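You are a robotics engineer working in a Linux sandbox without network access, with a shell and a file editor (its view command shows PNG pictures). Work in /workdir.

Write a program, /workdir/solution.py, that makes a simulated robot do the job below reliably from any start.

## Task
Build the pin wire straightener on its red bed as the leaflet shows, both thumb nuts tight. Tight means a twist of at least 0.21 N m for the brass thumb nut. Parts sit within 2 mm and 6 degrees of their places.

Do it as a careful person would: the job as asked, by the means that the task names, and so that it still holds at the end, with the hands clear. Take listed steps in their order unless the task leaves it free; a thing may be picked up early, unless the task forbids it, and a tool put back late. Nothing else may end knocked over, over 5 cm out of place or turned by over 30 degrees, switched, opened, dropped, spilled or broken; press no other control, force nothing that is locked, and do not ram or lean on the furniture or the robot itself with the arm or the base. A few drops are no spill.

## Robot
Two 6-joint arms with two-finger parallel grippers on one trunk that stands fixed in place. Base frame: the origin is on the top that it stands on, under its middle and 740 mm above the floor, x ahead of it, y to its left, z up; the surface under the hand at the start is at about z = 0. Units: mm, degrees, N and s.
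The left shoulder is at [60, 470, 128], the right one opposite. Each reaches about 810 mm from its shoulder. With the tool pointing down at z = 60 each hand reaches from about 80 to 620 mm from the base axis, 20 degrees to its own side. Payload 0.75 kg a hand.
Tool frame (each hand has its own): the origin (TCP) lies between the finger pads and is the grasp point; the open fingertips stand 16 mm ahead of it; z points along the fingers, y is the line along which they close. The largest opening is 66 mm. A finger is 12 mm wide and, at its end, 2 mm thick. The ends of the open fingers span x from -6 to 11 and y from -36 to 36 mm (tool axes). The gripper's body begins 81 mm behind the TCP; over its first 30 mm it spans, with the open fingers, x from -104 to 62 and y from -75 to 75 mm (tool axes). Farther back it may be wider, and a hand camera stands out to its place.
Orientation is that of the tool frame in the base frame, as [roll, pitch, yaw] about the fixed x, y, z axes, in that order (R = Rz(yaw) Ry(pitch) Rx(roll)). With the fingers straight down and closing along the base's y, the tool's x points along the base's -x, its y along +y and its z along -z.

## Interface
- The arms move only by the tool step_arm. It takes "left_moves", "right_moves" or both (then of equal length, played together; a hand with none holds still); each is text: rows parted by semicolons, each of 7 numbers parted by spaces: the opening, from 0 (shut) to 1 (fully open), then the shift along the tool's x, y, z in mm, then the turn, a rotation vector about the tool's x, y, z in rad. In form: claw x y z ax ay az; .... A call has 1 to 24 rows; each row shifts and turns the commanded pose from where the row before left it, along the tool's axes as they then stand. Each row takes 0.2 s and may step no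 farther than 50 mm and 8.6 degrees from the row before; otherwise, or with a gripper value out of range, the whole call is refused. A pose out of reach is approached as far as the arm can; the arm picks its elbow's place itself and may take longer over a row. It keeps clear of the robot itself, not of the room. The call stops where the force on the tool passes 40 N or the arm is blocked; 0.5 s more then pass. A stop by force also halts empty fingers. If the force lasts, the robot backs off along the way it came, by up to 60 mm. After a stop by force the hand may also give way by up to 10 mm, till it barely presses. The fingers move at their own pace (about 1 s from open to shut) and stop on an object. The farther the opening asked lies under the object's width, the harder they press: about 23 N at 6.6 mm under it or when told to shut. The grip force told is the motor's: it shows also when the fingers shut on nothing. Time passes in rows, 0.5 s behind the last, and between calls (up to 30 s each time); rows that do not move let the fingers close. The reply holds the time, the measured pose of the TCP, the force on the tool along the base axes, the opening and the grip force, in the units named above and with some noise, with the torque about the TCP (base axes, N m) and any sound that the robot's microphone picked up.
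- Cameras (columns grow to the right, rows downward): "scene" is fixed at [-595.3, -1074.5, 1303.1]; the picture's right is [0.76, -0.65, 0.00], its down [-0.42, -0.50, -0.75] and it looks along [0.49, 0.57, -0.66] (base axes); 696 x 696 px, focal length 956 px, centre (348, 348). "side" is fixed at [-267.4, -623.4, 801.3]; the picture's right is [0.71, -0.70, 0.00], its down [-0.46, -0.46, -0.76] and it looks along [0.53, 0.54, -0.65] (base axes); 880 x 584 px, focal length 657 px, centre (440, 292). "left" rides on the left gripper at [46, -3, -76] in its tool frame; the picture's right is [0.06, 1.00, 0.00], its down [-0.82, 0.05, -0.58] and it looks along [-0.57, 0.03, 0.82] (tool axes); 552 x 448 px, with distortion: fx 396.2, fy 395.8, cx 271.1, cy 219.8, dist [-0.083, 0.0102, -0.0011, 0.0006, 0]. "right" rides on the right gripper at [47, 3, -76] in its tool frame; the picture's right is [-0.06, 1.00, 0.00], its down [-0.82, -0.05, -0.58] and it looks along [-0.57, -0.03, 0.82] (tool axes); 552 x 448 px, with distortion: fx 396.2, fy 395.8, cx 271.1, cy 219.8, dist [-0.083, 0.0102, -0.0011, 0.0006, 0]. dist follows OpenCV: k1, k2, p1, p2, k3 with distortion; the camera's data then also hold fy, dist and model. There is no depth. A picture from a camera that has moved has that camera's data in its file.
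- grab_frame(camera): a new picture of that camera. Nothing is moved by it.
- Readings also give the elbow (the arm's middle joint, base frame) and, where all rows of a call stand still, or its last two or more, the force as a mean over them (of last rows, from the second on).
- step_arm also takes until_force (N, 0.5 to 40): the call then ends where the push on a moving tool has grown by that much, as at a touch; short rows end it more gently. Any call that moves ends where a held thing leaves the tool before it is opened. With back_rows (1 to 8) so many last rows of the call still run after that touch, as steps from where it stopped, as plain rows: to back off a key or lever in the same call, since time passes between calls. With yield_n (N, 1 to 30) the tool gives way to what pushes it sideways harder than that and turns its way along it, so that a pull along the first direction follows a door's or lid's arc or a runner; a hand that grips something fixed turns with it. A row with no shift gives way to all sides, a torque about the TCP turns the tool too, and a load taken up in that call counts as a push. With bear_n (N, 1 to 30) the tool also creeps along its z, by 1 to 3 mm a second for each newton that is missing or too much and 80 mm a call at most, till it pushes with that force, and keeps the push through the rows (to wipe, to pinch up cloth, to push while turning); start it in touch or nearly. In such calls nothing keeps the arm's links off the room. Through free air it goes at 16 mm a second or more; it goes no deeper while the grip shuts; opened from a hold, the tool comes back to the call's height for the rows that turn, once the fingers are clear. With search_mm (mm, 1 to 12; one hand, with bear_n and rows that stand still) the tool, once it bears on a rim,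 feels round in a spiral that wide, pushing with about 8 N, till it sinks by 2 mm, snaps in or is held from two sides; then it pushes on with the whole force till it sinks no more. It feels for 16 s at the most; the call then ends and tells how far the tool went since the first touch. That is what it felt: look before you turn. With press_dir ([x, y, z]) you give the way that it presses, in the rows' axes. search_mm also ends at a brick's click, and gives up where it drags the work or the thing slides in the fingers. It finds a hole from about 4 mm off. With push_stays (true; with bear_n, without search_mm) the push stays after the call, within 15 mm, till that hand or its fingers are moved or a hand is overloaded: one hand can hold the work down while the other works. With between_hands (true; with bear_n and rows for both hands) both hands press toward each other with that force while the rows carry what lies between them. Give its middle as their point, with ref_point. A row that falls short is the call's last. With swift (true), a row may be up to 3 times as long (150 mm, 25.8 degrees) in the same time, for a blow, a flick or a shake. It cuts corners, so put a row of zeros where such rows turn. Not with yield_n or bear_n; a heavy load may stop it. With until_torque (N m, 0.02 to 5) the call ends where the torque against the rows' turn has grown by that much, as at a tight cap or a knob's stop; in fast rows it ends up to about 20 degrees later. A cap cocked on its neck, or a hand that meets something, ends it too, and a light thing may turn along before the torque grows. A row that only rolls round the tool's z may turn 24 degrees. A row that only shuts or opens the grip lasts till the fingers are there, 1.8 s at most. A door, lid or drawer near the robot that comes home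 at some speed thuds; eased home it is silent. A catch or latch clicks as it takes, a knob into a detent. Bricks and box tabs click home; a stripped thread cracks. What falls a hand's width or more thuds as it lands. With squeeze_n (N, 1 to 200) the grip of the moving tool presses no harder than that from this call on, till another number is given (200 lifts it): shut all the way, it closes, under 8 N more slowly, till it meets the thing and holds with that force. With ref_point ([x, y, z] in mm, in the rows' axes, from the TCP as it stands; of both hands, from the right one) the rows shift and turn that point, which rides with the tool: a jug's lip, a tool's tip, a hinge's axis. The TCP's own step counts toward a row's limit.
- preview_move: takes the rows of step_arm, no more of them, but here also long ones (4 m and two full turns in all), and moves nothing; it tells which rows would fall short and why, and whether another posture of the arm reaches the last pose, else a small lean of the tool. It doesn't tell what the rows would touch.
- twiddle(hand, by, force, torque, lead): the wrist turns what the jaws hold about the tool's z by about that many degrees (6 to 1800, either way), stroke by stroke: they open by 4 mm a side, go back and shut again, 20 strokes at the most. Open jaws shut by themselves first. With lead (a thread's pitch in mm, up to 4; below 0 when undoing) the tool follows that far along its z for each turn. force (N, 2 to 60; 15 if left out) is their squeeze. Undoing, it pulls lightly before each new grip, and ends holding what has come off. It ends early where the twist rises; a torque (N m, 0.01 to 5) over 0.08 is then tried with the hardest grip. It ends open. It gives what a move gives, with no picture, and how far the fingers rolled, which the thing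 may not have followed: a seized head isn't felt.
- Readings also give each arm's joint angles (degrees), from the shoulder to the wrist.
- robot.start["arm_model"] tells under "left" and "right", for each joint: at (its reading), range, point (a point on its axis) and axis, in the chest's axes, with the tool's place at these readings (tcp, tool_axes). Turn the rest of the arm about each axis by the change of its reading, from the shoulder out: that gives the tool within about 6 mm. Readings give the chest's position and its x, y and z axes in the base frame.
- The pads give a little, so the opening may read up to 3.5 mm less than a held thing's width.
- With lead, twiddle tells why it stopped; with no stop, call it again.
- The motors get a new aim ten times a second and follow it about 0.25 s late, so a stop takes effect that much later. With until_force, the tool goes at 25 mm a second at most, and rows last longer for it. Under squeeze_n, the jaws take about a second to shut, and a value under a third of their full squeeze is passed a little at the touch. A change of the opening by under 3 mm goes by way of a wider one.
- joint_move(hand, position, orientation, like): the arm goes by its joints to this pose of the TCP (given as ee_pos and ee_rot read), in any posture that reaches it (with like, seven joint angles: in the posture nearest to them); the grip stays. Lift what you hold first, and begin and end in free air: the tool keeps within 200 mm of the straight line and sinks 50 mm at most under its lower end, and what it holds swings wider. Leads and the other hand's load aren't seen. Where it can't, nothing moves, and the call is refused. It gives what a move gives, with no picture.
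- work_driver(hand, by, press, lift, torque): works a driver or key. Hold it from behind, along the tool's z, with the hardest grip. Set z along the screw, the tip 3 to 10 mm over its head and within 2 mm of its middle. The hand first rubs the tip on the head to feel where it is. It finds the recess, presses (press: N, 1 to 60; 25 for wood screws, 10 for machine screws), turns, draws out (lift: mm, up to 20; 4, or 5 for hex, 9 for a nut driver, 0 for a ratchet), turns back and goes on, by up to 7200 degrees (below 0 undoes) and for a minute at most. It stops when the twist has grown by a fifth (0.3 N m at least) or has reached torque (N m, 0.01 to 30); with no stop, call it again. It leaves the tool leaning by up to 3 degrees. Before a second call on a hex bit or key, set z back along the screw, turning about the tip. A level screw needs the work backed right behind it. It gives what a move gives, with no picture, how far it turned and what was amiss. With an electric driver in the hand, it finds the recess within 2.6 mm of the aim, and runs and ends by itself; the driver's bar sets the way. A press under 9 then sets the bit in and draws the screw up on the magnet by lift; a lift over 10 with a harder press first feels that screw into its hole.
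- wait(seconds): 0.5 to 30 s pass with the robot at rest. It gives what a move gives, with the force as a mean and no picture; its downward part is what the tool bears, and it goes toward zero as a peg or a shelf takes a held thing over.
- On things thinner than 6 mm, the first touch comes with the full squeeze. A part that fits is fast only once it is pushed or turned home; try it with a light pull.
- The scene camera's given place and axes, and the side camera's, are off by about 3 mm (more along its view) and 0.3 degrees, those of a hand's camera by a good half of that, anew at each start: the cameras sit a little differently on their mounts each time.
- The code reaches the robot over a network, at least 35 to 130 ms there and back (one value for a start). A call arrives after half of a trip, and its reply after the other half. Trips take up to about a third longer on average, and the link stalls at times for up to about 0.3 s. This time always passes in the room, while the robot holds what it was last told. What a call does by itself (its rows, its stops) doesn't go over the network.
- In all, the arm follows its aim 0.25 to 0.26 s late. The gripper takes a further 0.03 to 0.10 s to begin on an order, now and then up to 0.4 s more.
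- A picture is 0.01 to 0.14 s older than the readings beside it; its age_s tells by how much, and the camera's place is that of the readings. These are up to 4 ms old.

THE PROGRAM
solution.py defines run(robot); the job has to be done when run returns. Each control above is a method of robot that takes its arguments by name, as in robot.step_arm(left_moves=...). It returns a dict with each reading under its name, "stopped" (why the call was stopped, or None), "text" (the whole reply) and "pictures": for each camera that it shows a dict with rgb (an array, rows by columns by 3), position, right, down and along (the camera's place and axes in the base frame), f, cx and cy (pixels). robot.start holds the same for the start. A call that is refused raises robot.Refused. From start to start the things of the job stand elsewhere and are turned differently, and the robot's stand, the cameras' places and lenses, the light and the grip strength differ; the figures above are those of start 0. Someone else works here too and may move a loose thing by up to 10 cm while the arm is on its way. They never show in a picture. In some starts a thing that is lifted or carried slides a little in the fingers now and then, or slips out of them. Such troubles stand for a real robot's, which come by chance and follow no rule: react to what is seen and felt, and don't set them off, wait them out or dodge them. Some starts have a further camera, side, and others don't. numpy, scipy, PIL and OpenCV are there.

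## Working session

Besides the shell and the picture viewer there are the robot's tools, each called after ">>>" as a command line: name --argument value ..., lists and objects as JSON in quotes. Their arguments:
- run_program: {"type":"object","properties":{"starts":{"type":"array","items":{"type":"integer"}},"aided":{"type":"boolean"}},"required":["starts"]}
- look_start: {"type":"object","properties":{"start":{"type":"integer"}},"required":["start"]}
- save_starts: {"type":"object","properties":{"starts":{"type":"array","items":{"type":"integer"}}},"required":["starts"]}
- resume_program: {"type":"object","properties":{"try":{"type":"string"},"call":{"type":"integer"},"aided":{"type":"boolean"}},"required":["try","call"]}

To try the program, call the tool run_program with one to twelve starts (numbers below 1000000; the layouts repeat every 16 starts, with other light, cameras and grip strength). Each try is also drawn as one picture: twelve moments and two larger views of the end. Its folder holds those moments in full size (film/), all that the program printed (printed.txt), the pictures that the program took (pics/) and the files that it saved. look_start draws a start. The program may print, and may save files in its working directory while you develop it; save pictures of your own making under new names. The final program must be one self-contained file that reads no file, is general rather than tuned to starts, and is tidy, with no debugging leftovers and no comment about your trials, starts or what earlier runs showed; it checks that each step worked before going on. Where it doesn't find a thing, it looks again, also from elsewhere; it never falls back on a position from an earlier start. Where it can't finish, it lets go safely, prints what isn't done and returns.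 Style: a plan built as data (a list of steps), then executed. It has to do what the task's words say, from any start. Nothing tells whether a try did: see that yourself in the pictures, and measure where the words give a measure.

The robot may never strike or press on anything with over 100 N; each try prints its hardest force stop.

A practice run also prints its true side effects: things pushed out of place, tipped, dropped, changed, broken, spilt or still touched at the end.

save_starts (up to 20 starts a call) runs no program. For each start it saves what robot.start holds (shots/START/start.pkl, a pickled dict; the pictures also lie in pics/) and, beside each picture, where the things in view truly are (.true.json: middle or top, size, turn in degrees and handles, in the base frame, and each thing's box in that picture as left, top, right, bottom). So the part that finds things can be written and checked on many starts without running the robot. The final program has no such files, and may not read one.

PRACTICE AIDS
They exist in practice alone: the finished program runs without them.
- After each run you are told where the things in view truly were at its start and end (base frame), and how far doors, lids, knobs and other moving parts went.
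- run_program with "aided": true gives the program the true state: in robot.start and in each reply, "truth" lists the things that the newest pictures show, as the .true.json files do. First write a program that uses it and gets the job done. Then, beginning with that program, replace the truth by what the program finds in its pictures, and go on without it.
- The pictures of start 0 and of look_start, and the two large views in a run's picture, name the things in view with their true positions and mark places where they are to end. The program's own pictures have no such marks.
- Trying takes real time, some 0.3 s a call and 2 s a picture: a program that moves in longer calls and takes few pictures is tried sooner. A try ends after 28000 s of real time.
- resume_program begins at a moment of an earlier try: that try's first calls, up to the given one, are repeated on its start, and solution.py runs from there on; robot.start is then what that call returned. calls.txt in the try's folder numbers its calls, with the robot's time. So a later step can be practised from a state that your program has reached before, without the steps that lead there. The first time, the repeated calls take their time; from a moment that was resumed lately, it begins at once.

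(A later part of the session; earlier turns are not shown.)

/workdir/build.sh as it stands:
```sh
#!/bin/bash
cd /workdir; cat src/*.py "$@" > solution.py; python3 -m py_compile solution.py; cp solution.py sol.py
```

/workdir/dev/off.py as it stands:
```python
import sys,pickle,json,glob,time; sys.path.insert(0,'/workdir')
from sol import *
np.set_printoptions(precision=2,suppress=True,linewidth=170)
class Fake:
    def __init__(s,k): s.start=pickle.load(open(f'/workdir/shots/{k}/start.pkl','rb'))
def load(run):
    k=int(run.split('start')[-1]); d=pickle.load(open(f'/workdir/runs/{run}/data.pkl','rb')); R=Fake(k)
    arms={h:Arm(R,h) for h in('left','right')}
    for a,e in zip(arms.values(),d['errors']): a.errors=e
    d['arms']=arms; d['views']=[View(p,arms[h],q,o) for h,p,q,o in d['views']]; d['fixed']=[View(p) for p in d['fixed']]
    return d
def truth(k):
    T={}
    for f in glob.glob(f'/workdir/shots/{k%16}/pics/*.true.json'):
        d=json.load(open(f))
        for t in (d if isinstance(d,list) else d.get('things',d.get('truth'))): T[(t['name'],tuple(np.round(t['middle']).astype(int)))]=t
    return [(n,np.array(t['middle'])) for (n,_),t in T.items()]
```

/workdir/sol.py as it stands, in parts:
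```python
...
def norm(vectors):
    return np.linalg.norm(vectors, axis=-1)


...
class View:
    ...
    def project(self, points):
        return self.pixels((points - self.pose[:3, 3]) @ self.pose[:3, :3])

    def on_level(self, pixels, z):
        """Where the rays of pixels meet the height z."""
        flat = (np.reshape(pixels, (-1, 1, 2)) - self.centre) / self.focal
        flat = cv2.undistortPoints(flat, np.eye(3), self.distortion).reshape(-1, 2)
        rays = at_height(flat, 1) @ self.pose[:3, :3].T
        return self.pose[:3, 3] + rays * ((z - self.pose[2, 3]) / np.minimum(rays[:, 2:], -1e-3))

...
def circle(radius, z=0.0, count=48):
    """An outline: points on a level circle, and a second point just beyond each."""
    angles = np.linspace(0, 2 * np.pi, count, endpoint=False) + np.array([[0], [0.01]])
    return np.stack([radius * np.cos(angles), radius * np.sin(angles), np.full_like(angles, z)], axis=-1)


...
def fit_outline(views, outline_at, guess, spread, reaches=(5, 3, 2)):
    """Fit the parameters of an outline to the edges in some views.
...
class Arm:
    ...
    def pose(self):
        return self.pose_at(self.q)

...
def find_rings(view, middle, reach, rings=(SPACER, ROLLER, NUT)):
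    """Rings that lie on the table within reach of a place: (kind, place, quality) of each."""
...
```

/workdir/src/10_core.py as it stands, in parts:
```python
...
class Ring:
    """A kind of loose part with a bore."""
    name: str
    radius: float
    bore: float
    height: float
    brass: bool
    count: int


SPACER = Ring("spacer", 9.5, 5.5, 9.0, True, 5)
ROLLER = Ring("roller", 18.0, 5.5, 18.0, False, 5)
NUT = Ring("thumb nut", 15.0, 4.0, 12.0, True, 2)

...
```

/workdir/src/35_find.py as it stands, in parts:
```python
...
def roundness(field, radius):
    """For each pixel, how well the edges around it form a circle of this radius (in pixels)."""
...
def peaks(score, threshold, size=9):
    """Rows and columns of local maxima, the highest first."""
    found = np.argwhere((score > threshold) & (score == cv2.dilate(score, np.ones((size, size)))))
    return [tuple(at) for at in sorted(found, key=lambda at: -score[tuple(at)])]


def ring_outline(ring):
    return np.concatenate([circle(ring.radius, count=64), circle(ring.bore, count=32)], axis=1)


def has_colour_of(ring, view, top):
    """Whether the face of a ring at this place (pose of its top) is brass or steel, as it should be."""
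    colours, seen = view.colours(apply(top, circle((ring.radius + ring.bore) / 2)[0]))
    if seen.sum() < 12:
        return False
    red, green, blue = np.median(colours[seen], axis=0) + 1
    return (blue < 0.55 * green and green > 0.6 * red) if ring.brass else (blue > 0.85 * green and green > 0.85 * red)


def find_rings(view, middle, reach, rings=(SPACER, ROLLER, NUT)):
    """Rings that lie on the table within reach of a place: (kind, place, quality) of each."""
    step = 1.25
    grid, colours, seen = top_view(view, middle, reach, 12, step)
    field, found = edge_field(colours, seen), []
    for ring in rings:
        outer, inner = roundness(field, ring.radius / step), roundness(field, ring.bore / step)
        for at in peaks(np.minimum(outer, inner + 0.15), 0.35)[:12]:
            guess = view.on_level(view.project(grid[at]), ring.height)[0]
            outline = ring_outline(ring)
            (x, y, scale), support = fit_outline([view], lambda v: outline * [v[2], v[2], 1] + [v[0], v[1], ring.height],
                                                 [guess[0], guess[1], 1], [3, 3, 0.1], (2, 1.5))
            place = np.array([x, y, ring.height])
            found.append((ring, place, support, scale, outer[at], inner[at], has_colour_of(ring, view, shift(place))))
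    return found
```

```bash
cd /workdir; sed -i "s/t\['middle'\]/t['centre']/g" dev/off.py; cat > /tmp/a.py <<'EOF'
sys=__import__('sys'); sys.path.insert(0,'/workdir/dev')
from off import *
rows=[]
for r in ('005_start6','005_start14','005_start0','005_start13'):
    d=load(r); T=truth(int(r.split('start')[1])); t=time.process_time()
    for i,v in enumerate(d['views']):
        mid=v.on_level([276,170],12)[0]
        for ring,p,sup,sc,o,inn,col in find_rings(v,mid,330):
            dd=min([norm(p[:2]-c[:2]) for n,c in T if ring.name in n]+[999])
            rows.append((r,i,ring.name,p,sup,sc,o,inn,col,dd,norm(p-v.pose[:3,3])))
    print(r,time.process_time()-t)
pickle.dump(rows,open('/tmp/rows.pkl','wb'))
for nm in('spacer','roller'):
    g=np.array([x[4:] for x in rows if x[2]==nm and x[9]<16],float); b=np.array([x[4:] for x in rows if x[2]==nm and x[9]>=16],float)
    print(nm,len(g),len(b)); print(np.percentile(g,[0,10,50,90,100],axis=0)); print('bad with colour',b[b[:,4]>0])
print([ (x[0][-2:],x[1],x[3][:2].round().tolist(),*np.round(x[4:8],2).tolist()) for x in rows if x[2]=='thumb nut' and x[8]])
EOF
python3 /tmp/a.py
```

```text
005_start6 16.053016623
005_start14 15.613759524999999
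005_start0 14.906725985999998
005_start13 15.242614263
spacer 160 1105
[[  0.26   0.91   0.35   0.21   0.     0.79 192.4 ]
 [  0.46   0.97   0.43   0.32   0.     2.4  271.98]
 [  0.9    0.99   0.79   0.73   1.     4.93 385.35]
 [  1.     1.01   0.95   0.94   1.    12.81 506.24]
 [  1.     1.05   0.98   0.98   1.    15.98 578.52]]
bad with colour [[  0.26   1.03   0.6    0.44   1.    47.44 412.78]
 [  0.25   1.04   0.6    0.54   1.    48.36 426.44]
 [  0.33   1.05   0.6    0.46   1.    54.97 541.68]
 [  0.31   1.04   0.45   0.74   1.    50.37 529.12]
 [  0.38   1.05   0.63   0.49   1.   165.1  484.87]
 [  0.31   0.97   0.4    0.41   1.   180.44 473.48]
 [  0.45   0.97   0.62   0.51   1.   759.04 515.94]
 [  0.44   1.     0.41   0.3    1.    16.92 359.73]
 [  0.24   1.01   0.48   0.47   1.    63.82 468.84]
 [  0.36   1.01   0.44   0.35   1.    19.41 414.88]
 [  0.5    0.97   0.39   0.32   1.    17.69 422.17]
 [  0.29   1.06   0.52   0.44   1.    63.28 395.54]
 [  0.49   1.01   0.43   0.31   1.    18.64 489.93]
 [  0.3    0.98   0.41   0.27   1.    52.86 377.85]
 [  0.25   1.05   0.45   0.33   1.    52.78 414.41]
 [  0.28   1.04   0.61   0.46   1.    94.8  477.08]
 [  0.06   1.     0.52   0.39   1.   218.29 314.85]
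 [  0.18   1.06   0.46   0.33   1.    97.43 270.58]
 [  0.14   1.03   0.57   0.41   1.   215.19 334.46]
 [  0.12   1.02   0.54   0.39   1.   216.64 303.22]
 [  0.48   1.04   0.75   0.61   1.    18.36 389.65]
 [  0.47   1.05   0.74   0.6    1.    17.3  340.4 ]
 [  0.55   0.95   0.61   0.58   1.    16.3  397.45]
 [  0.04   1.01   0.5    0.38   1.   209.56 253.81]
 [  0.25   0.99   0.5    0.35   1.   227.7  240.68]
 [  0.04   1.     0.51   0.41   1.   217.36 284.76]
 [  0.29   1.04   0.55   0.4    1.   213.06 414.25]
 [  0.21   1.04   0.57   0.39   1.    98.07 325.83]
 [  0.21   1.01   0.63   0.52   1.   494.06 435.36]
 [  0.41   1.03   0.59   0.47   1.   263.63 559.84]
 [  0.5    1.01   0.5    0.39   1.   245.65 547.06]
 [  0.1    1.01   0.58   0.51   1.    89.63 455.81]
 [  0.49   0.97   0.61   0.5    1.   501.18 503.2 ]
 [  0.47   0.97   0.47   0.33   1.   456.58 474.24]
 [  0.32   1.01   0.41   0.26   1.   392.41 469.55]
 [  0.11   1.     0.45   0.23   1.   481.34 522.85]
 [  0.14   1.04   0.58   0.5    1.   221.42 398.19]
 [  0.43   1.     0.53   0.39   1.   209.7  385.54]
 [  0.67   1.02   0.39   0.29   1.    20.67 574.43]
 [  0.09   0.99   0.57   0.43   1.   222.12 341.89]
 [  0.22   1.04   0.53   0.44   1.   221.26 311.15]
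 [  0.2    0.99   0.6    0.57   1.   226.28 395.9 ]
 [  0.02   1.     0.47   0.29   1.    88.01 225.15]
 [  0.35   1.04   0.54   0.45   1.   222.1  338.02]
 [  0.03   1.     0.45   0.36   1.    83.15 223.96]
 [  0.1    0.97   0.38   0.25   1.    95.43 211.79]
 [  0.27   1.04   0.54   0.35   1.   228.25 376.71]
 [  0.26   1.02   0.37   0.22   1.   209.91 358.88]
 [  0.14   1.03   0.54   0.42   1.   218.12 333.08]
 [  0.5    0.96   0.59   0.37   1.    17.55 495.49]
 [  0.31   0.98   0.36   0.36   1.   206.89 324.56]
 [  0.04   1.01   0.49   0.43   1.   222.68 278.7 ]
 [  0.28   1.01   0.42   0.31   1.   210.25 266.58]
 [  0.27   1.03   0.58   0.49   1.   223.69 455.23]
 [  0.51   1.01   0.54   0.36   1.    16.91 617.86]
 [  0.17   1.03   0.48   0.34   1.    87.04 335.49]
 [  0.52   0.95   0.45   0.31   1.   210.27 440.83]
 [  0.1    1.01   0.57   0.49   1.   107.25 384.46]
 [  0.2    1.02   0.59   0.42   1.   113.08 384.23]
 [  0.36   1.02   0.44   0.29   1.   654.83 408.21]
 [  0.22   1.02   0.58   0.44   1.   336.59 369.81]
 [  0.15   1.04   0.55   0.36   1.   335.42 356.96]
 [  0.49   0.97   0.73   0.62   1.   670.52 467.55]
 [  0.15   1.02   0.43   0.29   1.   662.66 476.27]
 [  0.28   1.04   0.58   0.42   1.    93.62 424.6 ]
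 [  0.25   1.02   0.58   0.52   1.    84.77 486.59]
 [  0.36   1.04   0.48   0.31   1.    18.88 514.36]
 [  0.34   0.98   0.64   0.47   1.    17.58 443.75]
 [  0.31   1.04   0.58   0.45   1.    88.97 399.58]
 [  0.24   1.03   0.55   0.44   1.    96.52 395.91]
 [  0.18   0.98   0.41   0.28   1.   110.52 385.39]
 [  0.4    0.95   0.6    0.44   1.    86.37 389.58]
 [  0.42   0.98   0.39   0.23   1.    20.23 451.22]
 [  0.54   0.97   0.38   0.24   1.    16.9  466.22]
 [  0.52   0.99   0.38   0.24   1.    16.47 455.58]
 [  0.43   1.03   0.67   0.48   1.   266.76 528.78]
 [  0.22   1.04   0.56   0.42   1.   101.   414.24]
 [  0.17   1.02   0.56   0.45   1.   106.35 383.43]
 [  0.08   1.     0.54   0.44   1.   106.99 436.93]
 [  0.23   1.04   0.54   0.36   1.   106.66 380.78]
 [  0.21   1.04   0.53   0.41   1.   107.07 409.41]
 [  0.16   1.01   0.49   0.35   1.   106.07 275.09]
 [  0.14   1.02   0.54   0.45   1.   104.42 319.03]
 [  0.09   1.     0.55   0.42   1.    96.07 295.61]
 [  0.41   0.96   0.41   0.26   1.    19.75 339.52]
 [  0.32   1.03   0.58   0.45   1.    99.84 352.84]
 [  0.11   0.98   0.39   0.26   1.   111.55 186.36]
 [  0.2    1.03   0.55   0.36   1.   112.6  280.4 ]
 [  0.42   0.97   0.45   0.31   1.    92.72 262.77]
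 [  0.05   1.01   0.47   0.39   1.   109.38 228.98]
 [  0.18   1.04   0.55   0.36   1.   105.95 289.37]
 [  0.24   1.01   0.56   0.57   1.    87.87 206.9 ]
 [  0.15   0.98   0.51   0.41   1.   110.9  221.14]
 [  0.02   1.     0.47   0.41   1.   109.31 220.79]
 [  0.26   1.02   0.59   0.46   1.   100.28 415.08]
 [  0.16   1.02   0.48   0.39   1.   105.42 321.12]
 [  0.52   0.97   0.76   0.8    1.   745.47 387.46]
 [  0.4    1.01   0.6    0.37   1.   701.67 374.23]
 [  0.28   1.04   0.54   0.47   1.    89.92 387.49]
 [  0.35   0.98   0.44   0.32   1.   110.01 370.  ]
 [  0.36   1.04   0.58   0.46   1.    97.09 374.65]
 [  0.05   1.     0.42   0.31   1.    99.18 226.23]
 [  0.44   0.96   0.36   0.21   1.    23.65 423.25]
 [  0.36   0.99   0.56   0.4    1.    88.22 347.22]
 [  0.18   1.01   0.41   0.29   1.   112.89 244.15]
 [  0.08   1.     0.4    0.38   1.   102.63 253.05]
 [  0.45   1.02   0.42   0.24   1.   110.12 327.27]
 [  0.3    0.99   0.59   0.47   1.   178.45 229.42]
 [  0.47   1.     0.44   0.27   1.    89.11 358.78]
 [  0.36   0.98   0.39   0.25   1.    90.88 315.23]
 [  0.33   1.05   0.58   0.52   1.    92.37 461.54]
 [  0.2    1.03   0.5    0.34   1.    95.7  322.8 ]
 [  0.52   1.     0.5    0.33   1.    17.8  514.81]
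 [  0.33   0.99   0.43   0.31   1.   113.17 311.54]]
roller 175 612
[[  0.11   0.94   0.35   0.2    0.     1.51 194.94]
 [  0.24   0.98   0.38   0.24   0.     3.17 268.4 ]
 [  0.85   0.99   0.54   0.59   1.     5.9  392.22]
 [  1.     1.01   0.97   0.95   1.    13.82 520.01]
 [  1.     1.03   0.99   0.99   1.    15.98 606.82]]
bad with colour [[  0.39   1.03   0.5    0.38   1.    39.16 535.17]
 [  0.39   1.01   0.42   0.3    1.    27.58 489.71]
 [  0.25   1.02   0.48   0.41   1.    37.93 565.7 ]
 [  0.3    1.     0.39   0.28   1.    31.21 572.9 ]
 [  0.64   0.95   0.38   0.2    1.    19.72 490.98]
 [  0.57   0.99   0.36   0.24   1.    44.15 492.21]
 [  0.57   0.99   0.52   0.37   1.    39.53 384.49]
 [  0.39   1.     0.48   0.34   1.    45.77 459.83]
 [  0.42   1.01   0.46   0.31   1.    61.74 444.86]
 [  0.4    0.99   0.42   0.34   1.    52.58 501.08]
 [  0.48   0.98   0.51   0.37   1.    35.1  393.06]
 [  0.24   1.03   0.44   0.39   1.    29.8  332.23]
 [  0.34   1.03   0.4    0.26   1.   104.95 552.51]
 [  0.42   1.01   0.4    0.23   1.    33.76 410.86]
 [  0.49   1.01   0.44   0.34   1.    37.41 372.53]
 [  0.47   0.99   0.42   0.27   1.    54.28 357.78]
 [  0.33   1.02   0.38   0.23   1.    16.31 391.94]
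 [  0.35   0.99   0.39   0.24   1.   144.87 527.35]
 [  0.32   0.99   0.37   0.33   1.   285.93 585.8 ]
 [  0.3    0.97   0.35   0.21   1.    23.43 278.05]
 [  0.23   0.99   0.46   0.34   1.    17.93 284.34]
 [  0.41   0.97   0.38   0.41   1.   185.66 509.26]
 [  0.32   1.01   0.38   0.23   1.    23.64 499.37]
 [  0.62   0.99   0.38   0.22   1.   216.77 629.82]
 [  0.31   1.     0.36   0.21   1.   157.29 518.89]
 [  0.42   1.     0.43   0.25   1.    37.8  497.51]
 [  0.42   0.98   0.36   0.29   1.    68.01 530.91]
 [  0.33   0.98   0.36   0.23   1.   263.39 454.06]
 [  0.4    1.02   0.36   0.22   1.   261.53 464.66]
 [  0.35   1.     0.5    0.32   1.    35.14 214.  ]
 [  0.32   1.     0.44   0.38   1.    39.2  487.9 ]
 [  0.54   0.97   0.51   0.37   1.    30.8  419.62]
 [  0.36   0.97   0.48   0.25   1.    52.28 400.93]
 [  0.48   0.99   0.46   0.23   1.    44.69 407.57]
 [  0.35   0.97   0.39   0.27   1.    39.   423.25]
 [  0.35   1.     0.48   0.33   1.    35.13 396.27]
 [  0.52   0.99   0.46   0.27   1.    51.67 381.03]
 [  0.56   1.01   0.38   0.36   1.    79.48 612.81]
 [  0.18   0.98   0.37   0.25   1.   122.28 384.62]
 [  0.31   1.     0.48   0.35   1.    38.65 536.85]
 [  0.33   1.02   0.42   0.31   1.    35.62 456.03]
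 [  0.46   1.03   0.4    0.29   1.   163.33 539.69]
 [  0.43   0.99   0.41   0.25   1.    38.78 518.14]
 [  0.46   1.     0.38   0.35   1.    37.18 517.76]
 [  0.5    0.96   0.38   0.26   1.   257.43 462.34]
 [  0.31   0.96   0.48   0.33   1.    54.68 397.  ]
 [  0.33   1.02   0.45   0.35   1.    71.59 550.3 ]
 [  0.39   0.99   0.44   0.3    1.    51.04 484.79]
 [  0.4    1.02   0.43   0.28   1.    71.99 544.24]
 [  0.39   0.99   0.43   0.3    1.    66.92 555.64]
 [  0.35   0.97   0.5    0.38   1.    68.27 422.39]
 [  0.33   1.01   0.49   0.35   1.    60.18 483.46]
 [  0.3    1.01   0.48   0.38   1.    46.28 333.43]
 [  0.23   1.     0.44   0.29   1.    57.58 472.69]
 [  0.49   1.01   0.43   0.4    1.    42.72 498.64]
 [  0.35   0.98   0.41   0.45   1.    30.58 346.09]
 [  0.31   1.     0.39   0.24   1.    67.89 462.48]
 [  0.38   1.01   0.42   0.24   1.    39.44 340.08]
 [  0.48   1.     0.57   0.52   1.    75.84 424.25]
 [  0.15   1.     0.48   0.49   1.    98.03 446.68]
 [  0.33   1.01   0.48   0.32   1.    45.51 481.55]
 [  0.27   1.     0.46   0.37   1.    28.57 352.26]
 [  0.38   1.     0.51   0.35   1.    54.52 395.59]
 [  0.27   1.     0.48   0.34   1.    49.49 310.63]
 [  0.43   1.01   0.45   0.32   1.    57.02 470.74]
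 [  0.66   0.96   0.44   0.31   1.    38.36 448.43]
 [  0.26   1.     0.42   0.29   1.    35.5  322.1 ]
 [  0.43   1.     0.37   0.21   1.   154.32 557.2 ]
 [  0.5    0.99   0.37   0.3    1.   375.89 550.9 ]
 [  0.35   1.01   0.41   0.26   1.   173.27 469.99]
 [  0.42   1.04   0.37   0.27   1.   280.67 552.24]
 [  0.28   1.     0.41   0.26   1.    17.98 244.75]
 [  0.67   0.94   0.5    0.34   1.    37.22 469.28]
 [  0.62   1.05   0.47   0.36   1.    41.87 552.14]
 [  0.43   1.05   0.47   0.42   1.    40.42 470.65]
 [  0.28   1.     0.44   0.33   1.   118.02 357.38]
 [  0.4    1.01   0.47   0.48   1.    29.61 471.48]
 [  0.75   0.93   0.53   0.38   1.    39.15 459.24]
 [  0.65   0.98   0.44   0.24   1.    34.74 431.12]
 [  0.45   1.01   0.38   0.28   1.   281.45 593.67]
 [  0.19   1.02   0.37   0.22   1.    17.62 348.85]
 [  0.28   1.01   0.38   0.4    1.   347.67 382.3 ]
 [  0.32   1.01   0.37   0.25   1.   393.38 397.28]
 [  0.36   0.99   0.42   0.28   1.   246.56 418.66]
 [  0.25   1.03   0.36   0.24   1.   240.75 417.58]
 [  0.32   1.     0.38   0.3    1.   167.37 488.21]
 [  0.23   1.     0.39   0.23   1.   465.74 502.59]
 [  0.35   1.     0.37   0.23   1.   471.51 506.72]
 [  0.29   0.99   0.36   0.37   1.   345.33 425.42]
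 [  0.17   0.99   0.38   0.31   1.    18.12 218.82]]
[('t6', 1, [378.0, 132.0], 0.47, 0.94, 0.65, 0.71), ('t6', 2, [144.0, 107.0], 0.33, 1.02, 0.93, 0.98), ('t6', 2, [64.0, 100.0], 0.4, 1.01, 0.58, 0.53), ('t6', 3, [144.0, 106.0], 1.0, 0.89, 0.93, 0.91), ('t6', 3, [64.0, 100.0], 0.29, 1.0, 0.54, 0.43), ('t6', 3, [378.0, 131.0], 0.42, 1.02, 0.51, 0.49), ('t6', 3, [209.0, 291.0], 0.36, 0.97, 0.44, 0.29), ('t6', 15, [378.0, 128.0], 0.34, 1.01, 0.53, 0.7), ('t6', 18, [145.0, 116.0], 1.0, 0.96, 0.86, 0.78), ('t6', 18, [63.0, 95.0], 0.45, 1.03, 0.74, 0.57), ('t6', 18, [200.0, 102.0], 0.52, 1.0, 0.7, 0.64), ('t6', 18, [380.0, 124.0], 0.41, 1.03, 0.59, 0.47), ('t6', 18, [145.0, 104.0], 0.32, 1.04, 0.45, 0.34), ('t6', 19, [32.0, -69.0], 0.93, 0.95, 0.86, 0.8), ('t6', 19, [35.0, -80.0], 0.38, 1.01, 0.43, 0.27), ('t6', 20, [307.0, -572.0], 0.24, 0.97, 0.43, 0.25), ('t6', 21, [380.0, 122.0], 0.34, 1.02, 0.53, 0.43), ('t6', 22, [200.0, 103.0], 0.35, 1.0, 0.5, 0.62), ('t6', 24, [373.0, 115.0], 0.45, 0.97, 0.39, 0.26), ('t6', 26, [138.0, 122.0], 0.65, 1.02, 0.41, 0.4), ('t6', 26, [202.0, 93.0], 0.59, 0.99, 0.39, 0.31), ('t6', 26, [377.0, 116.0], 0.61, 1.02, 0.37, 0.2), ('t6', 27, [141.0, 117.0], 0.82, 0.96, 0.77, 0.83), ('t6', 27, [203.0, 100.0], 0.38, 1.03, 0.47, 0.58), ('t6', 28, [202.0, 102.0], 0.31, 1.03, 0.66, 0.61), ('t6', 28, [380.0, 124.0], 0.33, 0.97, 0.64, 0.63), ('t6', 28, [211.0, 280.0], 0.59, 0.96, 0.37, 0.34), ('t6', 29, [377.0, 116.0], 0.51, 0.96, 0.46, 0.35), ('t6', 29, [202.0, 93.0], 0.47, 0.97, 0.43, 0.35), ('t6', 30, [377.0, 123.0], 0.23, 1.01, 0.57, 0.44), ('t6', 31, [380.0, 124.0], 0.5, 1.0, 0.65, 0.61), ('t6', 31, [147.0, 112.0], 0.9, 0.96, 0.53, 0.56), ('t6', 31, [147.0, 101.0], 0.44, 1.02, 0.43, 0.28), ('14', 0, [569.0, 232.0], 0.44, 0.99, 0.68, 0.54), ('14', 0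, [352.0, 374.0], 0.43, 0.98, 0.5, 0.55), ('14', 1, [570.0, 229.0], 0.46, 0.96, 0.73, 0.63), ('14', 1, [355.0, 370.0], 0.32, 1.01, 0.58, 0.63), ('14', 2, [216.0, -27.0], 1.0, 0.89, 0.96, 0.96), ('14', 4, [352.0, 370.0], 0.39, 1.01, 0.62, 0.6), ('14', 5, [446.0, 29.0], 0.67, 0.94, 0.91, 0.87), ('14', 5, [215.0, -26.0], 0.47, 1.08, 0.54, 0.84), ('14', 5, [436.0, 28.0], 0.29, 0.97, 0.51, 0.23), ('14', 6, [447.0, 31.0], 0.78, 0.95, 0.73, 0.73), ('14', 6, [413.0, -181.0], 0.43, 0.95, 0.54, 0.33), ('14', 6, [437.0, 27.0], 0.33, 0.98, 0.35, 0.22), ('14', 7, [449.0, 31.0], 0.71, 0.96, 0.91, 0.84), ('14', 7, [429.0, 26.0], 0.42, 1.01, 0.46, 0.21), ('14', 7, [439.0, 26.0], 0.26, 1.0, 0.35, 0.25), ('14', 9, [431.0, 34.0], 0.3, 0.98, 0.37, 0.2), ('14', 10, [444.0, 26.0], 0.38, 0.98, 0.93, 0.98), ('14', 12, [445.0, 29.0], 0.65, 0.94, 0.94, 0.93), ('14', 12, [417.0, -182.0], 0.43, 1.02, 0.51, 0.63), ('14', 12, [214.0, -26.0], 0.39, 1.04, 0.48, 0.48), ('14', 13, [228.0, -6.0], 0.22, 0.99, 0.4, 0.26), ('14', 14, [414.0, -180.0], 0.21, 0.99, 0.44, 0.44), ('14', 15, [216.0, -26.0], 0.66, 0.92, 0.89, 0.94), ('14', 15, [447.0, 29.0], 0.91, 0.94, 0.58, 0.66), ('14', 15, [219.0, -17.0], 0.22, 0.99, 0.53, 0.24), ('14', 16, [240.0, -647.0], 0.22, 0.97, 0.42, 0.31), ('14', 17, [417.0, -187.0], 0.43, 0.98, 0.6, 0.63), ('14', 17, [644.0, -46.0], 0.55, 1.04, 0.55, 0.6), ('14', 17, [638.0, -55.0], 0.44, 1.0, 0.37, 0.25), ('14', 18, [216.0, -21.0], 0.96, 0.94, 0.94, 0.81), ('14', 18, [156.0, 42.0], 0.41, 0.97, 0.78, 0.61), ('14', 18, [215.0, -32.0], 0.41, 0.99, 0.48, 0.31), ('14', 18, [414.0, -187.0], 0.43, 0.98, 0.45, 0.58), ('14', 20, [344.0, -656.0], 0.34, 1.02, 0.49, 0.41), ('14', 20, [344.0, -662.0], 0.3, 1.01, 0.48, 0.33), ('14', 20, [339.0, -653.0], 0.22, 1.01, 0.42, 0.31), ('14', 20, [243.0,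 -654.0], 0.56, 1.03, 0.36, 0.29), ('14', 21, [446.0, 33.0], 0.93, 0.95, 0.89, 0.87), ('14', 21, [438.0, 26.0], 0.33, 1.0, 0.51, 0.31), ('14', 21, [415.0, -186.0], 0.36, 0.98, 0.39, 0.42), ('14', 22, [447.0, 31.0], 0.79, 0.95, 0.92, 0.78), ('14', 22, [438.0, 24.0], 0.28, 1.02, 0.38, 0.32), ('14', 23, [450.0, 31.0], 0.76, 0.96, 0.82, 0.75), ('14', 24, [451.0, 34.0], 0.81, 0.97, 0.79, 0.71), ('14', 24, [218.0, -20.0], 0.6, 0.96, 0.66, 0.96), ('14', 24, [429.0, 24.0], 0.32, 0.99, 0.38, 0.24), ('14', 25, [215.0, -19.0], 0.71, 0.96, 0.8, 0.92), ('14', 25, [450.0, 36.0], 0.74, 0.97, 0.77, 0.75), ('14', 25, [431.0, 18.0], 0.41, 1.0, 0.48, 0.32), ('14', 25, [438.0, 25.0], 0.43, 1.01, 0.4, 0.3), ('14', 26, [446.0, 34.0], 0.79, 0.98, 0.54, 0.41), ('14', 26, [434.0, 13.0], 0.51, 0.97, 0.37, 0.28), ('14', 28, [445.0, 32.0], 0.77, 0.94, 0.91, 0.92), ('14', 28, [567.0, 217.0], 0.35, 0.96, 0.57, 0.4), ('14', 28, [439.0, 22.0], 0.31, 0.97, 0.39, 0.29), ('14', 30, [446.0, 32.0], 0.74, 0.95, 0.91, 0.85), ('14', 30, [437.0, 24.0], 0.27, 1.02, 0.47, 0.28), ('14', 30, [215.0, -23.0], 0.34, 1.0, 0.4, 0.28), ('14', 30, [437.0, 33.0], 0.31, 0.96, 0.4, 0.2), ('14', 31, [217.0, -23.0], 0.42, 0.98, 0.93, 0.81), ('14', 31, [446.0, 32.0], 0.92, 0.95, 0.89, 0.93), ('14', 31, [156.0, 45.0], 0.27, 0.99, 0.72, 0.75), ('14', 31, [439.0, 24.0], 0.4, 0.99, 0.45, 0.37), ('14', 31, [564.0, 219.0], 0.51, 0.95, 0.44, 0.26), ('t0', 0, [271.0, 344.0], 0.22, 0.97, 0.48, 0.42), ('t0', 2, [233.0, 216.0], 1.0, 0.91, 0.88, 0.88), ('t0', 2, [195.0, 318.0], 0.35, 0.99, 0.39, 0.33), ('t0', 3, [233.0, 214.0], 0.79, 0.93, 0.88, 0.97), ('t0', 3, [195.0, 319.0], 0.42, 0.96, 0.36, 0.29), ('t0', 6, [340.0, 64.0], 0.25, 1.0, 0.4, 0.23), ('t0', 7, [342.0, 66.0], 0.18, 1.01, 0.4, 0.32), ('t0', 15, [342.0, 65.0], 0.35, 0.97, 0.48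, 0.47), ('t0', 15, [184.0, 80.0], 0.36, 0.97, 0.43, 0.4), ('t0', 18, [177.0, -263.0], 0.61, 0.92, 0.89, 0.9), ('t0', 18, [186.0, 73.0], 0.44, 0.96, 0.72, 0.54), ('t0', 18, [343.0, 60.0], 0.52, 0.99, 0.5, 0.73), ('t0', 19, [177.0, -261.0], 0.79, 0.93, 0.91, 0.93), ('t0', 20, [305.0, -596.0], 0.47, 1.02, 0.56, 0.44), ('t0', 20, [297.0, -596.0], 0.34, 1.02, 0.47, 0.28), ('t0', 21, [233.0, 223.0], 0.86, 0.95, 0.7, 0.76), ('t0', 21, [340.0, 62.0], 0.36, 0.98, 0.56, 0.42), ('t0', 21, [269.0, 328.0], 0.67, 0.97, 0.49, 0.27), ('t0', 21, [233.0, 212.0], 0.52, 0.98, 0.38, 0.26), ('t0', 22, [186.0, 78.0], 0.27, 0.99, 0.57, 0.63), ('t0', 22, [341.0, 63.0], 0.25, 0.97, 0.49, 0.34), ('t0', 24, [183.0, 73.0], 0.28, 1.0, 0.55, 0.5), ('t0', 25, [342.0, 58.0], 0.25, 1.0, 0.49, 0.44), ('t0', 26, [231.0, 228.0], 0.62, 0.97, 0.67, 0.48), ('t0', 26, [348.0, 56.0], 0.34, 1.0, 0.5, 0.42), ('t0', 26, [99.0, 214.0], 0.44, 0.97, 0.42, 0.29), ('t0', 27, [231.0, 225.0], 0.8, 0.96, 0.78, 0.83), ('t0', 27, [189.0, 75.0], 0.31, 1.03, 0.61, 0.43), ('t0', 27, [208.0, 298.0], 0.34, 0.97, 0.4, 0.28), ('t0', 27, [245.0, 207.0], 0.55, 1.01, 0.42, 0.24), ('t0', 27, [235.0, 211.0], 0.53, 0.99, 0.37, 0.22), ('t0', 28, [232.0, 222.0], 0.8, 0.94, 0.84, 0.9), ('t0', 28, [344.0, 63.0], 0.45, 0.99, 0.52, 0.61), ('t0', 28, [195.0, 307.0], 0.49, 0.97, 0.45, 0.27), ('t0', 28, [187.0, 77.0], 0.33, 1.01, 0.4, 0.4), ('t0', 28, [233.0, 211.0], 0.26, 0.99, 0.44, 0.24), ('t0', 28, [204.0, 303.0], 0.4, 0.99, 0.36, 0.31), ('t0', 29, [231.0, 227.0], 0.72, 0.96, 0.73, 0.59), ('t0', 29, [343.0, 59.0], 0.26, 1.0, 0.52, 0.62), ('t0', 29, [241.0, 200.0], 0.46, 0.99, 0.38, 0.23), ('t0', 29, [190.0, 72.0], 0.27, 0.99, 0.36, 0.22), ('t0', 29, [205.0, 298.0], 0.46, 1.02, 0.42, 0.2), ('t0', 30, [341.0, 63.0], 0.2, 1.02, 0.58, 0.46), ('t0',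 31, [343.0, 63.0], 0.5, 1.04, 0.55, 0.7), ('13', 0, [542.0, 448.0], 0.42, 0.95, 0.72, 0.58), ('13', 0, [436.0, 393.0], 0.46, 0.97, 0.7, 0.82), ('13', 0, [246.0, 498.0], 0.35, 1.01, 0.58, 0.59), ('13', 1, [416.0, 286.0], 0.77, 0.94, 0.95, 0.79), ('13', 1, [648.0, 195.0], 0.56, 1.01, 0.58, 0.66), ('13', 2, [417.0, 284.0], 0.83, 0.93, 0.93, 0.8), ('13', 2, [217.0, 216.0], 0.88, 0.92, 0.86, 0.89), ('13', 2, [262.0, 315.0], 0.33, 1.0, 0.39, 0.68), ('13', 2, [408.0, 280.0], 0.27, 1.0, 0.37, 0.21), ('13', 3, [217.0, 214.0], 0.76, 0.92, 0.86, 0.96), ('13', 4, [416.0, 286.0], 0.72, 0.93, 0.66, 0.72), ('13', 4, [246.0, 496.0], 0.3, 1.01, 0.63, 0.55), ('13', 4, [406.0, 283.0], 0.2, 0.99, 0.45, 0.22), ('13', 5, [217.0, 216.0], 0.39, 1.07, 0.87, 0.95), ('13', 5, [434.0, 392.0], 0.47, 0.97, 0.57, 0.41), ('13', 6, [418.0, 286.0], 0.74, 0.94, 0.93, 0.89), ('13', 6, [262.0, 312.0], 0.22, 0.99, 0.49, 0.46), ('13', 6, [408.0, 283.0], 0.3, 0.97, 0.44, 0.26), ('13', 7, [419.0, 288.0], 0.67, 0.95, 0.93, 0.82), ('13', 7, [258.0, 309.0], 0.22, 0.99, 0.45, 0.43), ('13', 7, [410.0, 281.0], 0.35, 1.0, 0.4, 0.29), ('13', 7, [401.0, 279.0], 0.33, 0.98, 0.36, 0.21), ('13', 8, [423.0, 286.0], 0.8, 0.96, 0.92, 0.94), ('13', 8, [257.0, 312.0], 0.26, 0.99, 0.46, 0.47), ('13', 9, [217.0, 216.0], 0.54, 0.97, 0.48, 0.53), ('13', 10, [418.0, 282.0], 0.7, 0.95, 0.93, 0.99), ('13', 10, [415.0, 291.0], 0.21, 1.02, 0.38, 0.22), ('13', 11, [416.0, 284.0], 0.42, 1.0, 0.93, 0.84), ('13', 12, [216.0, 217.0], 0.45, 1.06, 0.71, 0.97), ('13', 12, [415.0, 285.0], 0.43, 1.02, 0.58, 0.61), ('13', 13, [418.0, 284.0], 0.41, 0.98, 0.92, 0.98), ('13', 13, [214.0, 216.0], 0.34, 1.0, 0.57, 0.75), ('13', 13, [408.0, 284.0], 0.19, 1.01, 0.41, 0.25), ('13', 15, [419.0, 286.0], 0.84, 0.94, 0.93, 0.95), ('13', 15, [218.0, 217.0], 0.68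, 0.94, 0.88, 0.9), ('13', 15, [271.0, 435.0], 0.38, 1.0, 0.58, 0.88), ('13', 15, [260.0, 315.0], 0.25, 0.99, 0.53, 0.82), ('13', 15, [408.0, 283.0], 0.42, 0.99, 0.43, 0.23), ('13', 15, [223.0, 226.0], 0.22, 0.99, 0.46, 0.22), ('13', 21, [419.0, 292.0], 0.81, 0.96, 0.85, 0.79), ('13', 21, [412.0, 281.0], 0.54, 1.0, 0.5, 0.43), ('13', 21, [430.0, 376.0], 0.48, 0.94, 0.47, 0.33), ('13', 21, [407.0, 271.0], 0.34, 0.97, 0.45, 0.33), ('13', 21, [217.0, 210.0], 0.16, 1.02, 0.44, 0.3), ('13', 21, [260.0, 304.0], 0.3, 1.0, 0.46, 0.27), ('13', 21, [270.0, 421.0], 0.44, 0.96, 0.38, 0.33), ('13', 22, [422.0, 291.0], 0.86, 0.95, 0.88, 0.79), ('13', 22, [218.0, 221.0], 0.46, 0.99, 0.89, 0.72), ('13', 22, [426.0, 376.0], 0.47, 0.99, 0.35, 0.29), ('13', 23, [419.0, 291.0], 0.84, 0.97, 0.88, 0.71), ('13', 23, [216.0, 223.0], 0.54, 0.99, 0.52, 0.89), ('13', 23, [413.0, 281.0], 0.32, 1.02, 0.5, 0.32), ('13', 23, [406.0, 272.0], 0.51, 0.95, 0.46, 0.27), ('13', 23, [217.0, 209.0], 0.2, 0.98, 0.41, 0.33), ('13', 23, [430.0, 376.0], 0.47, 0.96, 0.37, 0.29), ('13', 24, [417.0, 296.0], 0.79, 0.99, 0.52, 0.32), ('13', 25, [417.0, 293.0], 0.76, 1.0, 0.42, 0.28), ('13', 26, [420.0, 290.0], 0.91, 0.96, 0.89, 0.79), ('13', 26, [218.0, 221.0], 0.77, 0.95, 0.86, 0.91), ('13', 26, [214.0, 210.0], 0.21, 1.0, 0.5, 0.38), ('13', 26, [410.0, 282.0], 0.65, 0.99, 0.48, 0.41), ('13', 26, [428.0, 379.0], 0.66, 0.94, 0.45, 0.48), ('13', 26, [405.0, 274.0], 0.33, 1.02, 0.38, 0.26)]
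```

```bash
cd /workdir; cat > /tmp/a.py <<'EOF'
sys=__import__('sys'); sys.path.insert(0,'/workdir/dev')
from off import *
for r,idx,xy in(('005_start14',[5,6,7,10,12,15],(446,30)),('005_start14',[21,22,23,24,25,28,30,31],(447,32)),('005_start13',[1,2,4,6,7,8,10,11,13,15],(418,285)),('005_start13',[2,3,5,12,15],(217,216))):
    d=load(r); V=[d['views'][i] for i in idx]
    f=lambda v: np.concatenate([circle(v[3],count=64),circle(v[4],count=64)],axis=1)+v[:3]
    p,s=fit_outline(V,f,[*xy,11,14,4],[3,3,3,1,1],(5,3,2,1.5)); print(r,p,s)
d=load('005_start13'); ims=[]
for i in(7,8,10,11,13,6):
    v=d['views'][i]; c=v.project(np.array([418,285,8.])); ims.append(cv2.warpAffine(v.picture['rgb'],np.array([[4,0,150-4*c[0]],[0,4,150-4*c[1]]]),(300,300),flags=cv2.INTER_CUBIC))
cv2.imwrite('v/a.png',np.vstack([np.hstack(ims[:3]),np.hstack(ims[3:])])[...,::-1])
EOF
python3 /tmp/a.py
```

```text
005_start14 [443.22  29.89  16.74  13.23   4.22] 0.7929634641407307
005_start14 [442.9   29.8   16.85  13.35   4.15] 0.8564453125
005_start13 [414.91 285.57  16.55  13.61   4.28] 0.819620253164557
005_start13 [217.16 217.97  16.64  13.15   4.25] 0.7968503937007874
```

View /workdir/v/a.png

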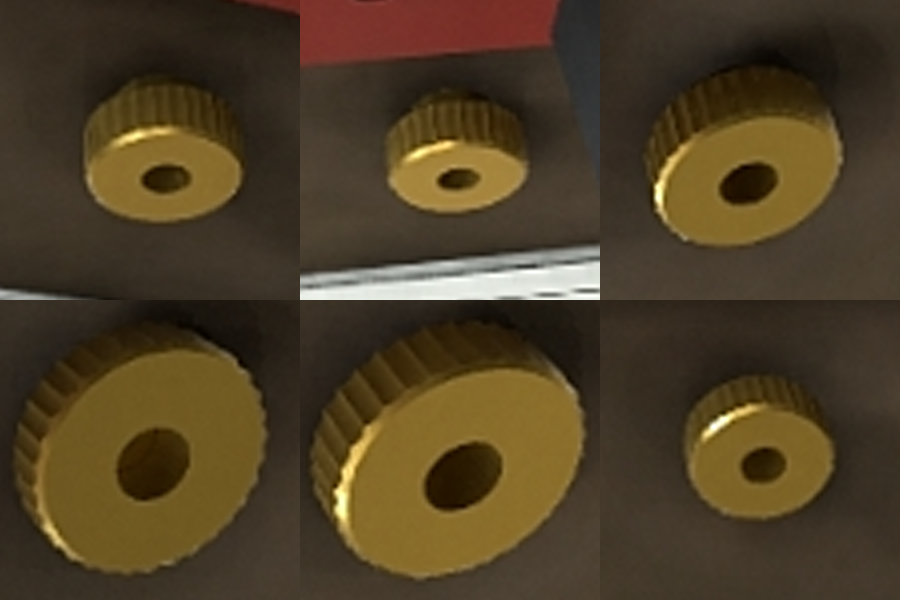

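```bash
cd /workdir; python3 - <<'EOF'
import re
s=open('src/10_core.py').read()
s=s.replace('''    radius: float
    bore: float''','''    radius: float
    face: float
    bore: float''')
s=s.replace('''SPACER = Ring("spacer", 9.5, 5.5, 9.0, True, 5)
ROLLER = Ring("roller", 18.0, 5.5, 18.0, False, 5)
NUT = Ring("thumb nut", 15.0, 4.0, 12.0, True, 2)''','''SPACER = Ring("spacer", 9.5, 9.4, 5.5, 9.0, True, 5)
ROLLER = Ring("roller", 18.0, 17.8, 5.5, 18.0, False, 5)
NUT = Ring("thumb nut", 14.0, 13.3, 4.2, 17.0, True, 2)''')
open('src/10_core.py','w').write(s)
s=open('src/35_find.py').read()
s=s.replace("circle(ring.radius, count=64)","circle(ring.face, count=64)").replace("roundness(field, ring.radius / step)","roundness(field, ring.face / step)").replace("(ring.radius + ring.bore)","(ring.face + ring.bore)")
s=s.replace("peaks(np.minimum(outer, inner + 0.15), 0.35)[:12]","peaks(np.minimum(outer, inner + 0.1), 0.55)[:12]")
open('src/35_find.py','w').write(s)
EOF
./build.sh
cat > /tmp/a.py <<'EOF'
sys=__import__('sys'); sys.path.insert(0,'/workdir/dev')
from off import *
for r in ('005_start6','005_start14','005_start0','005_start13'):
    d=load(r); T=truth(int(r.split('start')[1])); t=time.process_time(); C=[]
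    for i,v in enumerate(d['views']+d['fixed']):
        mid=v.on_level([276,170],12)[0] if v.arm else np.array([300,0,0])
        for ring,p,sup,sc,o,inn,col in find_rings(v,mid,330 if v.arm else 520):
            if not col or sup<0.6: continue
            for c in C:
                if c[0] is ring and norm(c[1][0]-p)<15: c[1].append(p); c[2].append((sup,o,inn)); c[3].append(i); break
            else: C.append([ring,[p],[(sup,o,inn)],[i]])
    print(r,round(time.process_time()-t,1))
    for ring,P,Q,I in sorted(C,key=lambda c:c[0].name):
        p=np.median(P,axis=0); dd=min([norm(p[:2]-c[:2]) for n,c in T if ring.name in n]+[999])
        print('  ',ring.name,p[:2].round(),len(P),'F'*sum(i>31 for i in I),np.max(Q,axis=0),round(dd),np.std(P,axis=0)[:2].round(1))
EOF
python3 /tmp/a.py
```

```text
005_start6 13.4
   roller [162. -82.] 10 FF [1.   0.99 0.99] 4 [2.2 1.6]
   roller [ 154. -157.] 8 FF [1.   0.99 0.98] 5 [2.6 2. ]
   roller [ 500. -258.] 6 F [0.9  0.81 0.8 ] 4 [2.1 1.4]
   roller [  59. -265.] 6 FF [1.   0.98 0.98] 3 [3.2 2.9]
   roller [ 185. -266.] 8 FF [1.   0.98 0.97] 5 [2.4 2. ]
   spacer [382. 128.] 14 FF [1.   0.95 0.96] 6 [2.4 1.6]
   spacer [364. 304.] 1  [0.93 0.8  0.88] 3 [0. 0.]
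   spacer [60. 95.] 4 FF [1.   0.97 0.95] 2 [2.2 2.3]
   spacer [199. 105.] 9 FF [1.   0.95 0.94] 4 [2.1 1.9]
   spacer [208. 289.] 4 F [1.   0.92 0.95] 3 [1.9 1.8]
   thumb nut [145. 109.] 6 FF [1.   0.98 0.98] 999 [2.1 2.2]
   thumb nut [ 33. -75.] 2 F [0.93 0.82 0.83] 999 [1.4 1.8]
005_start14 12.1
   roller [214. -99.] 9  [1.   0.99 0.99] 3 [0.3 0.6]
   roller [110. -79.] 4 F [1.   0.98 0.99] 2 [1.3 1.1]
   roller [ 173. -282.] 7 F [1.   0.97 0.97] 3 [0.6 1.2]
   roller [ 557. -368.] 4 FF [0.91 0.79 0.69] 7 [4.2 3.8]
   roller [ 221. -457.] 3 FF [1.   0.98 0.99] 5 [2.3 1.6]
   spacer [354. 371.] 3  [1.   0.96 0.95] 4 [0.3 0.6]
   spacer [571. 228.] 2  [1.   0.8  0.75] 5 [0.9 0.8]
   spacer [222. 356.] 1  [0.97 0.91 0.9 ] 3 [0. 0.]
   spacer [ 418. -187.] 12 F [1.   0.96 0.96] 4 [0.5 1. ]
   spacer [155.  46.] 2  [0.98 0.89 0.83] 2 [0.1 0.3]
   thumb nut [216. -24.] 6  [1.   0.99 0.96] 999 [0.2 0.5]
   thumb nut [442.  29.] 14  [0.95 0.96 0.98] 999 [0.3 0.5]
005_start0 11.7
   roller [112. -14.] 5 FF [1.   0.98 0.95] 3 [1.6 1.7]
   roller [ 189. -155.] 6 F [1.   0.99 0.99] 5 [1.4 1.4]
   roller [ 424. -293.] 4 F [0.95 0.88 0.91] 6 [3.3 1.2]
   roller [ 103. -315.] 2  [1.   0.98 0.98] 8 [1.4 3.9]
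   roller [ 217. -344.] 2 F [1.   0.97 0.97] 4 [3.8 0.2]
   spacer [269. 340.] 3  [0.97 0.95 0.97] 3 [0.8 0.9]
   spacer [184.  79.] 11 FF [1.   0.97 0.97] 3 [0.8 1.4]
   spacer [194. 317.] 5  [1.   0.77 0.96] 2 [0.5 0.4]
   spacer [346.  63.] 22 F [1.   0.96 0.97] 4 [0.4 0.5]
   spacer [ 81. 235.] 1  [0.78 0.66 0.74] 2 [0. 0.]
   thumb nut [233. 218.] 9 FF [1.   0.97 0.97] 999 [0.6 1.2]
   thumb nut [ 177. -262.] 2  [1.   0.98 0.93] 999 [0.1 0.1]
   thumb nut [186. 308.] 1 F [0.66 0.56 0.66] 999 [0. 0.]
005_start13 10.4
   roller [246. 113.] 9  [1.   0.97 0.95] 6 [1.1 0.6]
   roller [323. -35.] 9  [1.   0.88 0.91] 5 [1.  0.9]
   roller [ 295. -131.] 5  [0.98 0.7  0.79] 4 [0.9 1. ]
   roller [ 41. 160.] 4  [1.   0.98 0.97] 4 [1.7 0.9]
   roller [ 207. -187.] 4  [0.93 0.82 0.91] 3 [0.9 0.5]
   spacer [261. 316.] 11  [1.   0.95 0.98] 7 [1.3 0.7]
   spacer [273. 437.] 3  [0.99 0.91 0.92] 8 [0.3 0.1]
   spacer [246. 497.] 4  [0.98 0.91 0.87] 7 [2.2 1. ]
   spacer [438. 392.] 2  [0.98 0.88 0.91] 8 [0.2 0.2]
   spacer [545. 447.] 1  [0.75 0.77 0.65] 10 [0. 0.]
   thumb nut [415. 285.] 16  [0.98 0.93 0.99] 999 [1.2 0.9]
   thumb nut [217. 218.] 10  [1.   0.96 0.96] 999 [1.2 0.7]
```

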